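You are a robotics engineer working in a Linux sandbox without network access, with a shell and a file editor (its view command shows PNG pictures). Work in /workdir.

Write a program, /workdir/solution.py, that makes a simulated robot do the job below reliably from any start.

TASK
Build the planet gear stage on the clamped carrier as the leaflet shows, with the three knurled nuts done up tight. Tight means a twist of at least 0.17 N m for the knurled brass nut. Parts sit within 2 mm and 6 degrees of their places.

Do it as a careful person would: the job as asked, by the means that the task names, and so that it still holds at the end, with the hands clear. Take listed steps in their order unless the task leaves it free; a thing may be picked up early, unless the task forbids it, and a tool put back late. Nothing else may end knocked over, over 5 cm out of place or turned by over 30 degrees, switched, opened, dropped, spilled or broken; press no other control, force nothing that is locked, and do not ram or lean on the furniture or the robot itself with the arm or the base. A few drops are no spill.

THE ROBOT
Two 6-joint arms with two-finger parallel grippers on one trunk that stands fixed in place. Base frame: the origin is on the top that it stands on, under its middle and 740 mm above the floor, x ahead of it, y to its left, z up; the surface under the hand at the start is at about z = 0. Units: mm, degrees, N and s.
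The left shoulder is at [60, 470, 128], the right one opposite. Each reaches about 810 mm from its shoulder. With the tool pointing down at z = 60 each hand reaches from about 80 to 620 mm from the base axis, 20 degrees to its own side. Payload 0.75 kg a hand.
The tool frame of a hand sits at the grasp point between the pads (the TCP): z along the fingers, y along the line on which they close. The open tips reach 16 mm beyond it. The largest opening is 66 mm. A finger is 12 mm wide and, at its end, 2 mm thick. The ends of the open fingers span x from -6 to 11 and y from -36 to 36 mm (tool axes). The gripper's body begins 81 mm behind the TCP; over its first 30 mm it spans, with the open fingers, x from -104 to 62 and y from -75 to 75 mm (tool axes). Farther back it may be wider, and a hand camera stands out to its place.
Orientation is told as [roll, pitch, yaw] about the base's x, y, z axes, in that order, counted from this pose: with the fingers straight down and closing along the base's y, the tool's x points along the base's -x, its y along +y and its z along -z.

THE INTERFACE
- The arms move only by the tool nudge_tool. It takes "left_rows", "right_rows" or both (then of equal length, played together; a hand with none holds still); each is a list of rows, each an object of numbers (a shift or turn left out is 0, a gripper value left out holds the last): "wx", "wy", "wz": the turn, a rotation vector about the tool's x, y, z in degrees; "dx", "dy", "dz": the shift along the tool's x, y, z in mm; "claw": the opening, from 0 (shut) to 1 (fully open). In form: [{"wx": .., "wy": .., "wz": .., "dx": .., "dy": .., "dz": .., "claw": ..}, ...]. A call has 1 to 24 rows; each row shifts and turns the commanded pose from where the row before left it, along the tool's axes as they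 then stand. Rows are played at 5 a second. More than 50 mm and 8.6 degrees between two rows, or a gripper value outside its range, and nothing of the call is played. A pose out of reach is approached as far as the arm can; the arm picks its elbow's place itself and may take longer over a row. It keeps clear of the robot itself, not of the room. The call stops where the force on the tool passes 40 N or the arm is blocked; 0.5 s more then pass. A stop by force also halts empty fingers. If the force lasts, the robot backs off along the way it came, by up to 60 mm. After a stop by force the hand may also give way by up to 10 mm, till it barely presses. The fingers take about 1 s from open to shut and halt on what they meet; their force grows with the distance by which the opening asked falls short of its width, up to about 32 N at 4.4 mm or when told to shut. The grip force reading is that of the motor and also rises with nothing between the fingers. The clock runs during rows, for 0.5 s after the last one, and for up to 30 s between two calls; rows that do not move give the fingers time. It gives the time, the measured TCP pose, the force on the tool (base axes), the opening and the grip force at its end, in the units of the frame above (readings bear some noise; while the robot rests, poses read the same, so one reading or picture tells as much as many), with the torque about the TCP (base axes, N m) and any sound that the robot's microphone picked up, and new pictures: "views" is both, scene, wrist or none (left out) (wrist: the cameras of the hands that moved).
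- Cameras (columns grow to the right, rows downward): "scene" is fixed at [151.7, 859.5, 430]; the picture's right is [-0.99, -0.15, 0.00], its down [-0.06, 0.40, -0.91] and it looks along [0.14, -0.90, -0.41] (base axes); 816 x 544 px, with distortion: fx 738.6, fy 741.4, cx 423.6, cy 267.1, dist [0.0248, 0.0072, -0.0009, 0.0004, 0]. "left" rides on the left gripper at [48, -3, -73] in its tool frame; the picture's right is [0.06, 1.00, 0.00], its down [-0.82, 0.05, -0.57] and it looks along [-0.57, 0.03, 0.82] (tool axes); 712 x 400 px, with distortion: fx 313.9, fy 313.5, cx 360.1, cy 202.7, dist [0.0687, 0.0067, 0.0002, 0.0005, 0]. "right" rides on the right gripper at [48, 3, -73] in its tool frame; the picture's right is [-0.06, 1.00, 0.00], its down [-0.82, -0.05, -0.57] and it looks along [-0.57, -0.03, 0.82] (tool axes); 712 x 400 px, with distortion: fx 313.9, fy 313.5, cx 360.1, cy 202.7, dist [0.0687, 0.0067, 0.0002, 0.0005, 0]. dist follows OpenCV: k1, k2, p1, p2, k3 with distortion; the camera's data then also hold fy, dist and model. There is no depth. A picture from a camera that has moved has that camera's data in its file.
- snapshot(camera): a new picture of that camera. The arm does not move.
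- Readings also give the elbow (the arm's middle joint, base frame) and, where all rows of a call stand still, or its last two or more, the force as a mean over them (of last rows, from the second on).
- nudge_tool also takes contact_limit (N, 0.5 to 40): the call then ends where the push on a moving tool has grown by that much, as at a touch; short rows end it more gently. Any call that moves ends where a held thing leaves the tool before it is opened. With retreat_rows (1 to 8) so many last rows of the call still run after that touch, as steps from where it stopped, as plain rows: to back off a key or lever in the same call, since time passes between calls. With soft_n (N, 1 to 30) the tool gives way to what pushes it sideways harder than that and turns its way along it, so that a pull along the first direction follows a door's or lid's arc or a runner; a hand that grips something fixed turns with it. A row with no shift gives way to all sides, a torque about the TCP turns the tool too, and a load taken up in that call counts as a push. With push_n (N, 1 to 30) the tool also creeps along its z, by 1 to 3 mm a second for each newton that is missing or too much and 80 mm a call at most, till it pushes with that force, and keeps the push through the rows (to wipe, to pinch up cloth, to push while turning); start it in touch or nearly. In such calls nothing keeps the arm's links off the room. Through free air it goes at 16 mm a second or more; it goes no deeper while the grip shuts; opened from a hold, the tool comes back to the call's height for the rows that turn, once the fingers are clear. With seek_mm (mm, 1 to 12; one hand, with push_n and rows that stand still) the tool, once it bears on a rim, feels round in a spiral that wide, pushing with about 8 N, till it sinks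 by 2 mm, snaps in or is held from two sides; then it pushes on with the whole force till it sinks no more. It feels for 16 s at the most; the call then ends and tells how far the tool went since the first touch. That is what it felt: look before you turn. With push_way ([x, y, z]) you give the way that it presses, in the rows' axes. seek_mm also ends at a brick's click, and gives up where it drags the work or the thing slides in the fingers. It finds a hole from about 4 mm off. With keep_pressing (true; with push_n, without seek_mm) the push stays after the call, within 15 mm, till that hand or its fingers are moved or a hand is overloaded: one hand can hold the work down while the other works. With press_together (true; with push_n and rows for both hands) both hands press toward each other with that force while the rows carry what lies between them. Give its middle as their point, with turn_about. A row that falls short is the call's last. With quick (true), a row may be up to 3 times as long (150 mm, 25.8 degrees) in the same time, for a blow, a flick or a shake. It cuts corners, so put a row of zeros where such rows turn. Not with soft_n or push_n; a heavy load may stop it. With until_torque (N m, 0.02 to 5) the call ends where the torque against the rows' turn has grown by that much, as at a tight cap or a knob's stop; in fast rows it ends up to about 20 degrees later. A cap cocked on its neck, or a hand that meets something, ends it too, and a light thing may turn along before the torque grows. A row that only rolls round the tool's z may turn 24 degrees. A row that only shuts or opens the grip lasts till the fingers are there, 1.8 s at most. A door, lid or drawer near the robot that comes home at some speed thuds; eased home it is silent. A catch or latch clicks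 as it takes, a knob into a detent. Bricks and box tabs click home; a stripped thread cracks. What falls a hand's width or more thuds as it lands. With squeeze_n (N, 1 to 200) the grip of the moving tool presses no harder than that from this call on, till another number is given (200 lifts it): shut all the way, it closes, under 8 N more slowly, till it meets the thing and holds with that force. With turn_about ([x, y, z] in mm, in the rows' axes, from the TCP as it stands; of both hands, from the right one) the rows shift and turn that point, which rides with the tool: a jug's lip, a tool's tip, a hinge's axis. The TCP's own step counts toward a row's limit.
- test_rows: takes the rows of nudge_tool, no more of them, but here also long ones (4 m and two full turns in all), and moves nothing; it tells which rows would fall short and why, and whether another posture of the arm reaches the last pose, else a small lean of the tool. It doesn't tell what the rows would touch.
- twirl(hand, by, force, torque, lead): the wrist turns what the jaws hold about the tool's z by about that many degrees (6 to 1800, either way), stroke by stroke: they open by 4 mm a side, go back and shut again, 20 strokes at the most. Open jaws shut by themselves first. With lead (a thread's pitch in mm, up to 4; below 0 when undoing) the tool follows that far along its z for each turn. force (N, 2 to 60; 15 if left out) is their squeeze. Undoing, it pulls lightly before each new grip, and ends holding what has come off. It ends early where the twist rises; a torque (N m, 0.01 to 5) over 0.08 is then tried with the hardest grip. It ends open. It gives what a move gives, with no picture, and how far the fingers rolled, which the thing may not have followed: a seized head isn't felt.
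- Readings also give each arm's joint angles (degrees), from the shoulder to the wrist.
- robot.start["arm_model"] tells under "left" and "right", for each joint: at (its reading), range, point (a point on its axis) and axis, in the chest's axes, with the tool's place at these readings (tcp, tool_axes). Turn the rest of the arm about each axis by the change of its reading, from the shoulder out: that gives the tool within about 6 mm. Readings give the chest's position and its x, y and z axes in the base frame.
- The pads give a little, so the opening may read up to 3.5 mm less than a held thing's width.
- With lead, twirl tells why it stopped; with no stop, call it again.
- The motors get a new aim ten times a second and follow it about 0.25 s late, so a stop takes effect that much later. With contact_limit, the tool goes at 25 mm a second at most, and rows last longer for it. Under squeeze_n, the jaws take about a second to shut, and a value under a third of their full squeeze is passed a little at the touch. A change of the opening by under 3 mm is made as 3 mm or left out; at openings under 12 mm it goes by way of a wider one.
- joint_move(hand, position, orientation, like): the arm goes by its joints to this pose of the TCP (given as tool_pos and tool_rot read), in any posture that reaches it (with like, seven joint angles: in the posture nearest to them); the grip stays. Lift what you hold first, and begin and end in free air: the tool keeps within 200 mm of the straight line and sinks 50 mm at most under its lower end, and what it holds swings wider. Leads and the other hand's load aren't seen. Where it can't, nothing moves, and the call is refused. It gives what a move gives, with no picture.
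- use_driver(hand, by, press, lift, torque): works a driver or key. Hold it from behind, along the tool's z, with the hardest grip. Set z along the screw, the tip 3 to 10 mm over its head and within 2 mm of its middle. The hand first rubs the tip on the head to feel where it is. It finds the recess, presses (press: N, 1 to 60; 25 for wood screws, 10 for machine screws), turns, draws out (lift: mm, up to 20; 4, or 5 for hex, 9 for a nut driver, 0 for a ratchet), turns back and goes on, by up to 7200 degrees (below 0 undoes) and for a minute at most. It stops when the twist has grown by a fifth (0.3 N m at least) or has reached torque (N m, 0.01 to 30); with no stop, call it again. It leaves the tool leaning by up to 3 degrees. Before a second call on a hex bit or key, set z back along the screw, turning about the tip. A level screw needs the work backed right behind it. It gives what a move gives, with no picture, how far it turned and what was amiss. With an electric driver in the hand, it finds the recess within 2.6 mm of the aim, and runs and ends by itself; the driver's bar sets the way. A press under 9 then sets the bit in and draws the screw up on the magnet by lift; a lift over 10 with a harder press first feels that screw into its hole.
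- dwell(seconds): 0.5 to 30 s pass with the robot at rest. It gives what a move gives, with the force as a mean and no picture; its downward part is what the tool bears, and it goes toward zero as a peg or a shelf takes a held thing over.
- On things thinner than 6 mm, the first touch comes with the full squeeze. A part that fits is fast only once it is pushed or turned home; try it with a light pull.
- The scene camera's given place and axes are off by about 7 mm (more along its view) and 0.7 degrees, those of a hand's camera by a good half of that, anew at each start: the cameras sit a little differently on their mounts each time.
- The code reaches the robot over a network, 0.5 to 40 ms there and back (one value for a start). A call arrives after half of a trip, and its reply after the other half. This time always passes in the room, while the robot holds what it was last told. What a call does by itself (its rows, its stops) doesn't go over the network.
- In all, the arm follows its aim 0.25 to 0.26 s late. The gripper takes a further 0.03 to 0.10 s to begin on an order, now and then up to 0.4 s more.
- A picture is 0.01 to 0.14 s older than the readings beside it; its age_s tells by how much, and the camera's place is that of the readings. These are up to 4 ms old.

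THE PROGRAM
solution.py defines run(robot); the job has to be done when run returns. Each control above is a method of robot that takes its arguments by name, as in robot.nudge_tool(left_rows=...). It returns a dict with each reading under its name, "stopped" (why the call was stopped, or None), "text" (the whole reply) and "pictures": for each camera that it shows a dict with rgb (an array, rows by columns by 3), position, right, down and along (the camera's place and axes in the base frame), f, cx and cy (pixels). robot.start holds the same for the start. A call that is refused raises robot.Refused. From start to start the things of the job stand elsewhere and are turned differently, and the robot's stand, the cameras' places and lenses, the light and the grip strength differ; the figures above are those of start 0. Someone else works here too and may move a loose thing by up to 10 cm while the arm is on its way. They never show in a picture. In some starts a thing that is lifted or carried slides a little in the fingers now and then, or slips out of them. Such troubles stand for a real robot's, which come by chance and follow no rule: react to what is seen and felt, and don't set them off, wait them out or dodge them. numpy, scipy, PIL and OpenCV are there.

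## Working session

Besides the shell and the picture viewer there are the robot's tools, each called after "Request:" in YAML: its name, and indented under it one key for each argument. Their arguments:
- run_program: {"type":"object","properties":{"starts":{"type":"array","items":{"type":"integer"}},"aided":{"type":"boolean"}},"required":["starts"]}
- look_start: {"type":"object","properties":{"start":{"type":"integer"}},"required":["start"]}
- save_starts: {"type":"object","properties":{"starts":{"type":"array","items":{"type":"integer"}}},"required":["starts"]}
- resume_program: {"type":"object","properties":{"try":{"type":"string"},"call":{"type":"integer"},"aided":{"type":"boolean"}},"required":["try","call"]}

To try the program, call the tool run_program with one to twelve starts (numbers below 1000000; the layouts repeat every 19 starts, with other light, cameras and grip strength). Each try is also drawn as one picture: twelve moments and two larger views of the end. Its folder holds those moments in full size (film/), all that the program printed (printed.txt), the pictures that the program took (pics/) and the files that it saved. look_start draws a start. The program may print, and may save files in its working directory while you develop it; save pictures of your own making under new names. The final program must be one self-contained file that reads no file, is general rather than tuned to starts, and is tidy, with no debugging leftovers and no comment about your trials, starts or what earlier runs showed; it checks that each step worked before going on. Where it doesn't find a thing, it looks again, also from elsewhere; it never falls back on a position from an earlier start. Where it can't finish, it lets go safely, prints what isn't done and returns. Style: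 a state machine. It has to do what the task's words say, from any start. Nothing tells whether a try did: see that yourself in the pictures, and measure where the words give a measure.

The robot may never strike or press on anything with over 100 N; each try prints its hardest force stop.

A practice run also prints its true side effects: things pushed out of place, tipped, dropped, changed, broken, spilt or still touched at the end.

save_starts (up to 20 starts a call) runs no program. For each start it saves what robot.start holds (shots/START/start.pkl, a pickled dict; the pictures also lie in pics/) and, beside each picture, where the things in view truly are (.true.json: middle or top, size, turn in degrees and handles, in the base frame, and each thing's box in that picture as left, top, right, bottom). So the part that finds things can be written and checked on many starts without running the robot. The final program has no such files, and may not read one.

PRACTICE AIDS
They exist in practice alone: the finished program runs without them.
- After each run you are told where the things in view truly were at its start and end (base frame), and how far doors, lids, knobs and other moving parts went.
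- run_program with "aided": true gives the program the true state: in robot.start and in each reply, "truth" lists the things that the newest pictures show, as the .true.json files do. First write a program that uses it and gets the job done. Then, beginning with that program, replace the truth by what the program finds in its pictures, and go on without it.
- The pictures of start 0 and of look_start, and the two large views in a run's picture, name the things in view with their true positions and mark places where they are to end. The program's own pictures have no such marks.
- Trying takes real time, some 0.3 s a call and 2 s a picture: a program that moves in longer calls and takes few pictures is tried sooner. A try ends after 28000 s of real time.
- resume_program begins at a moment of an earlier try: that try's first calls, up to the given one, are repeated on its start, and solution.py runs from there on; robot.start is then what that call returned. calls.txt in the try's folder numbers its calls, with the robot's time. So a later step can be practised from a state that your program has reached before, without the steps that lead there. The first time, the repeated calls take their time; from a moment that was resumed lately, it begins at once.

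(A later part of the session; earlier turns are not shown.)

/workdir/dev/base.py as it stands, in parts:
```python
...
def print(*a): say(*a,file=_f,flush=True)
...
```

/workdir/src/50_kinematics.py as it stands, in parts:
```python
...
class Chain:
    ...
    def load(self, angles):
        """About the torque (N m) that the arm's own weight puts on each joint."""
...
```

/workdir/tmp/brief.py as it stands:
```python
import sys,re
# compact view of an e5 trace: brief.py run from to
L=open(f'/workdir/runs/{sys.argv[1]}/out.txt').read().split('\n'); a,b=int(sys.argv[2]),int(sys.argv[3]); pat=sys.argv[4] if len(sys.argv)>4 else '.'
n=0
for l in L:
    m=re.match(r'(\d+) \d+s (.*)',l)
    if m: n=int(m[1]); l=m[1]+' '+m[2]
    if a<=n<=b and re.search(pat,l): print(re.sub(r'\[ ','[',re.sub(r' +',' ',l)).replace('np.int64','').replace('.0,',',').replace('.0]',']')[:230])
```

```bash
cd /workdir; grep -h PLACED runs/010_*/out.txt | sed 's/np.int64//g' | awk '{$1="";$2="";print}' | sort | cut -c1-120; python tmp/brief.py 010_start23 150 400 'dip|circle|PLAN|lower' | tail -30; grep -h "stopped\|left the" runs/010_*/calls.txt | cut -c1-250 | head -8; python - <<'E'
import pickle
for r in ['008_start0','008_start4','008_start6','008_start9','010_start19','010_start23','010_start25','010_start28','011_start23']:
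    L=pickle.load(open(f'/workdir/runs/{r}/log.pkl','rb'))
    S={}
    for n,k,o in L:
        if o.get('stopped'): S.setdefault(o['stopped'][:160],[]).append(o['t'])
    print(r,S)
E
```

```text
  PLACED bearing 0.77 [ 0.5 0.3 4.4 -0.6 0.2 0. ] ([335.0, -25.0, 63.0], [59.0, 68.0], 1, 93.0)
  PLACED bush 0.50 [-0.1 -0.1 1.2 0.3 0.7 -0. ] ([362.0, -25.0, 34.0], [24.0, 43.0], 0, -104.0)
  PLACED bush 0.54 [-0.8 0.8 2.3 -0.6 0.7 -0. ] ([322.0, -48.0, 34.0], [24.0, 43.0], 0, -51.0)
  PLACED bush 0.57 [ 0.1 -0. 0.5 0.5 -0.6 0. ] ([321.0, -2.0, 34.0], [24.0, 43.0], 0, 21.0)
  PLACED bush 0.57 [-0.8 -0.3 2.4 0.1 -0.2 0. ] ([321.0, -2.0, 34.0], [24.0, 43.0], 0, -100.0)
  PLACED bush 0.60 [-0.4 0.7 0.6 0.3 0.9 -0. ] ([362.0, -25.0, 34.0], [24.0, 43.0], 0, 74.0)
  PLACED bush 0.61 [-0.7 0.1 1.9 -0.2 0.2 0. ] ([321.0, -48.0, 34.0], [24.0, 43.0], 0, 132.0)
  PLACED bush 0.62 [ 0.1 0.3 -0.8 1.1 -0.5 0. ] ([362.0, -25.0, 34.0], [24.0, 43.0], 0, 74.0)
  PLACED bush 0.62 [-0. 0.2 2.5 0.1 -0.1 -0. ] ([321.0, -2.0, 34.0], [24.0, 43.0], 0, 134.0)
  PLACED bush 0.62 [-0.9 0.6 2.5 -0.6 0.5 -0. ] ([321.0, -48.0, 34.0], [24.0, 43.0], 0, -21.0)
  PLACED nut 0.66 [-0.2 -0.6 2.3 -0.6 0.4 0. ] ([349.0, -50.0, 67.0], [56.0, 78.0], 0, 174.0)
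  PLACED nut 0.67 [ 0. -0.3 4.2 -0.9 0.4 -0. ] ([306.0, -25.0, 68.0], [57.0, 79.0], 0, 38.0)
  PLACED pin 0.48 [ 0.3 -0.1 0.4 -0. -0.1 0. ] ([362.0, -25.0, 32.0], [12.0, 51.0], 0, 103.0)
  PLACED pin 0.52 [ 0.1 -0.1 -0.2 -0.3 -0.4 0. ] ([362.0, -25.0, 32.0], [12.0, 51.0], 0, -106.0)
  PLACED pin 0.59 [ 0.1 0.4 -0. 1. 0.5 -0. ] ([322.0, -2.0, 32.0], [12.0, 51.0], 0, -124.0)
  PLACED pin 0.66 [-0.4 0.1 -0.4 -0.3 -0. -0. ] ([362.0, -25.0, 32.0], [12.0, 51.0], 0, -65.0)
  PLACED pin 0.69 [ 0.2 0.1 -0.8 0. 0.4 0. ] ([322.0, -48.0, 32.0], [12.0, 51.0], 0, 126.0)
  PLACED pin 0.71 [ 0.1 -0.1 -0.6 0.3 0.2 -0. ] ([322.0, -2.0, 32.0], [12.0, 51.0], 0, 59.0)
  PLACED pin 0.72 [ 0.2 0.2 -0.8 0.2 0.2 0. ] ([322.0, -48.0, 32.0], [12.0, 51.0], 0, -53.0)
  PLACED pin 0.76 [-0. -0. -0.6 0.1 0.2 0. ] ([321.0, -48.0, 32.0], [12.0, 51.0], 0, -71.0)
  PLACED pin 0.83 [ 0.1 -0. -0.1 0.3 0.1 -0. ] ([322.0, -2.0, 32.0], [12.0, 51.0], 0, 125.0)
  PLACED pin 0.85 [-0.1 -0.1 -0.2 0.2 0. -0. ] ([362.0, -25.0, 32.0], [12.0, 51.0], 0, 147.0)
  PLACED planet 0.83 [ 0.3 -0.2 0.1 0. 0.2 -0. ] ([322.0, -2.0, 34.0], [26.0, 42.0], 0, -6.0)
  PLACED planet 0.90 [-0.1 -0.2 -1. 0. 0. 0. ] ([362.0, -25.0, 34.0], [26.0, 42.0], 0, 151.0)
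  PLACED planet 0.92 [-0.2 -0.3 -0.3 0.4 0.1 0. ] ([362.0, -25.0, 34.0], [26.0, 42.0], 0, 175.0)
  PLACED planet 0.94 [ 0. 0.4 -0.8 -0.2 0.1 0. ] ([321.0, -48.0, 34.0], [26.0, 42.0], 0, -167.0)
  PLACED planet 0.94 [ 0.5 -0.1 -0.1 0.1 0.6 0. ] ([322.0, -2.0, 34.0], [26.0, 42.0], 0, 76.0)
  PLACED planet 0.94 [-0.3 0.1 -0.8 -0. -0.1 0. ] ([362.0, -25.0, 34.0], [26.0, 42.0], 0, -1.0)
  PLACED planet 0.96 [ 0. 0.1 -0.6 0.2 0.1 0. ] ([321.0, -48.0, 34.0], [26.0, 42.0], 0, -1.0)
  PLACED plate 0.55 [-0.1 0.1 -0.4 0.4 -0.1 0.2] ([335.0, -25.0, 53.0], [44.0, 61.0], 0, 150.0)
  PLACED ring 0.85 [ 0.6 -1.1 -1.3 -0.2 0.3 0. ] ([335.0, -26.0, 33.0], [24.0, 42.0], 0, 179.0)
  PLACED sun 0.68 [ 0.5 0.3 0.8 0.6 0.6 -0. ] ([335.0, -25.0, 41.0], [14.0, 68.0], 1, -93.0)
197 lower h -14.7 xy [0.1 0.1] yaw 0.2 F [3.6 -6.8 2.1] ([29, 45], 1)
202 PLAN ring 1.64 right ((-90), (150), 0, 2.800606526332874, 2.800606526332882)
215 dip h -2.9 xy [2.3 -0.4] yaw -0.4 F [1.3 1.9 1.3] ([40, 59], 1)
216 lower h -8.4 xy [2.1 0.1] yaw -0.4 F [1.3 1.1 0.2] ([34, 54], 1)
221 PLAN sun 0.02 right ((-220), (280), 0, 11.314185583004694, 13.070466886655721)
230 dip h -0.8 xy [-0.2 -0.7] yaw 0.1 F [-2.3 -6.2 1. ] ([30, 84], 0)
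231 circle h -2.7 xy [1. -0.7] yaw -0.2 F [-1.4 -5.5 0.9] ([28, 82], 0)
232 lower h -3.1 xy [1.2 -0.6] yaw -0.2 F [-1.8 -4.1 3.8] ([27, 82], 0)
233 lower h -8.2 xy [0.5 -0.2] yaw 0.0 F [0.5 -0.9 -0.1] ([22, 76], 1)
234 lower h -10.1 xy [0.4 0.4] yaw 0.1 F [3.8 5.3 3.5] ([20, 75], 0)
235 lower h -11.4 xy [0.4 0.3] yaw 0.1 F [4.1 5.9 3.4] ([19, 73], 0)
236 lower h -11.6 xy [0.4 0.3] yaw 0.1 F [-0.8 -2.1 0. ] ([19, 73], 0)
237 lower h -14.7 xy [-0.3 -0.7] yaw 0.0 F [1.3 0.6 -0.1] ([16, 70], 1)
242 PLAN plate 0.87 right ((-240), (300), 0, 5.1232995221097415, 5.123299522109747)
251 dip h -1.4 xy [-0.2 -1.2] yaw 0.0 F [-0.6 -0.4 2.9] ([62, 80], 1)
252 circle h -8.2 xy [0.2 -0.9] yaw -0.0 F [-1.4 -2.6 0.1] ([55, 73], 0)
253 lower h -12.7 xy [0.5 -0.4] yaw -0.1 F [1.9 4.4 3. ] ([51, 69], 1)
254 lower h -14.6 xy [-0.4 0. ] yaw -0.1 F [2.3 4.3 4.5] ([49, 67], 1)
255 lower h -14.9 xy [-0.5 -0.1] yaw -0.1 F [3.3 5.3 3.3] ([48, 66], 1)
256 lower h -19.8 xy [-0.5 0.2] yaw -0.1 F [-0.4 0. 2.3] ([44, 61], 0)
261 PLAN bearing 5.52 right ((-290), (350), 0, 1.0447762381480106, 1.0447762381480106)
272 dip h -3.6 xy [0.4 0.9] yaw -0.0 F [-5.3 -10.4 1.4] ([66, 75], 1)
273 lower h -10.6 xy [0.7 0.4] yaw -0.1 F [3.7 6. 5.8] ([59, 68], 1)
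278 PLAN nut 1000.01 right ((60), (0), 0, 10.709843857798866, 12.377196500650772)
278 PLAN nut 0.19 right ((30), (10), 0, 6.798220558888893, 12.377196500650772)
287 dip h -2.5 xy [-0.3 0.2] yaw -0.0 F [2.4 2. 4.5] ([60, 82], 0)
305 PLAN nut 0.21 right ((-200), (280), 0, 6.798220558888893, 12.377196500650772)
314 dip h -0.1 xy [3.3 -0.4] yaw 0.2 F [3.6 5.3 14.7] ([64, 86], 1)
315 dip h -1.8 xy [-0.7 0.9] yaw -0.1 F [1.8 1. 4.7] ([62, 85], 1)
316 circle h -6.1 xy [-0.2 0.8] yaw -0.3 F [4. 5.3 7.6] ([58, 80], 0)
008_start0 {'stopped in row 7 (right hand): the held thing left the tool; the commanded pose is now the measured one': [403.4]}
008_start4 {'stopped in row 5 (left hand): the held thing left the tool; the commanded pose is now the measured one': [352.5]}
008_start6 {}
008_start9 {'stopped in row 6 (right hand): the held thing left the tool; the commanded pose is now the measured one': [410.2]}
010_start19 {}
010_start23 {'the arm has no room for the strokes': [720.4, 768.8, 802.8, 830.9, 1184.9], 'stopped in row 6 (right hand): the held thing left the tool; the commanded pose is now the measured one': [834.2, 1188.1]}
010_start25 {}
010_start28 {}
011_start23 {'stopped in row 4 (right hand): the torque grew by the amount asked; the commanded pose is now the measured one': [719.5], 'stopped in row 8 (right hand): the force on the tool passed its limit at 43 N (the readings are from after the stop); the commanded pose is now the measured one': [741.9], 'stopped in row 5 (right hand): the torque grew by the amount asked; the commanded pose is now the measured one': [857.3]}
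```

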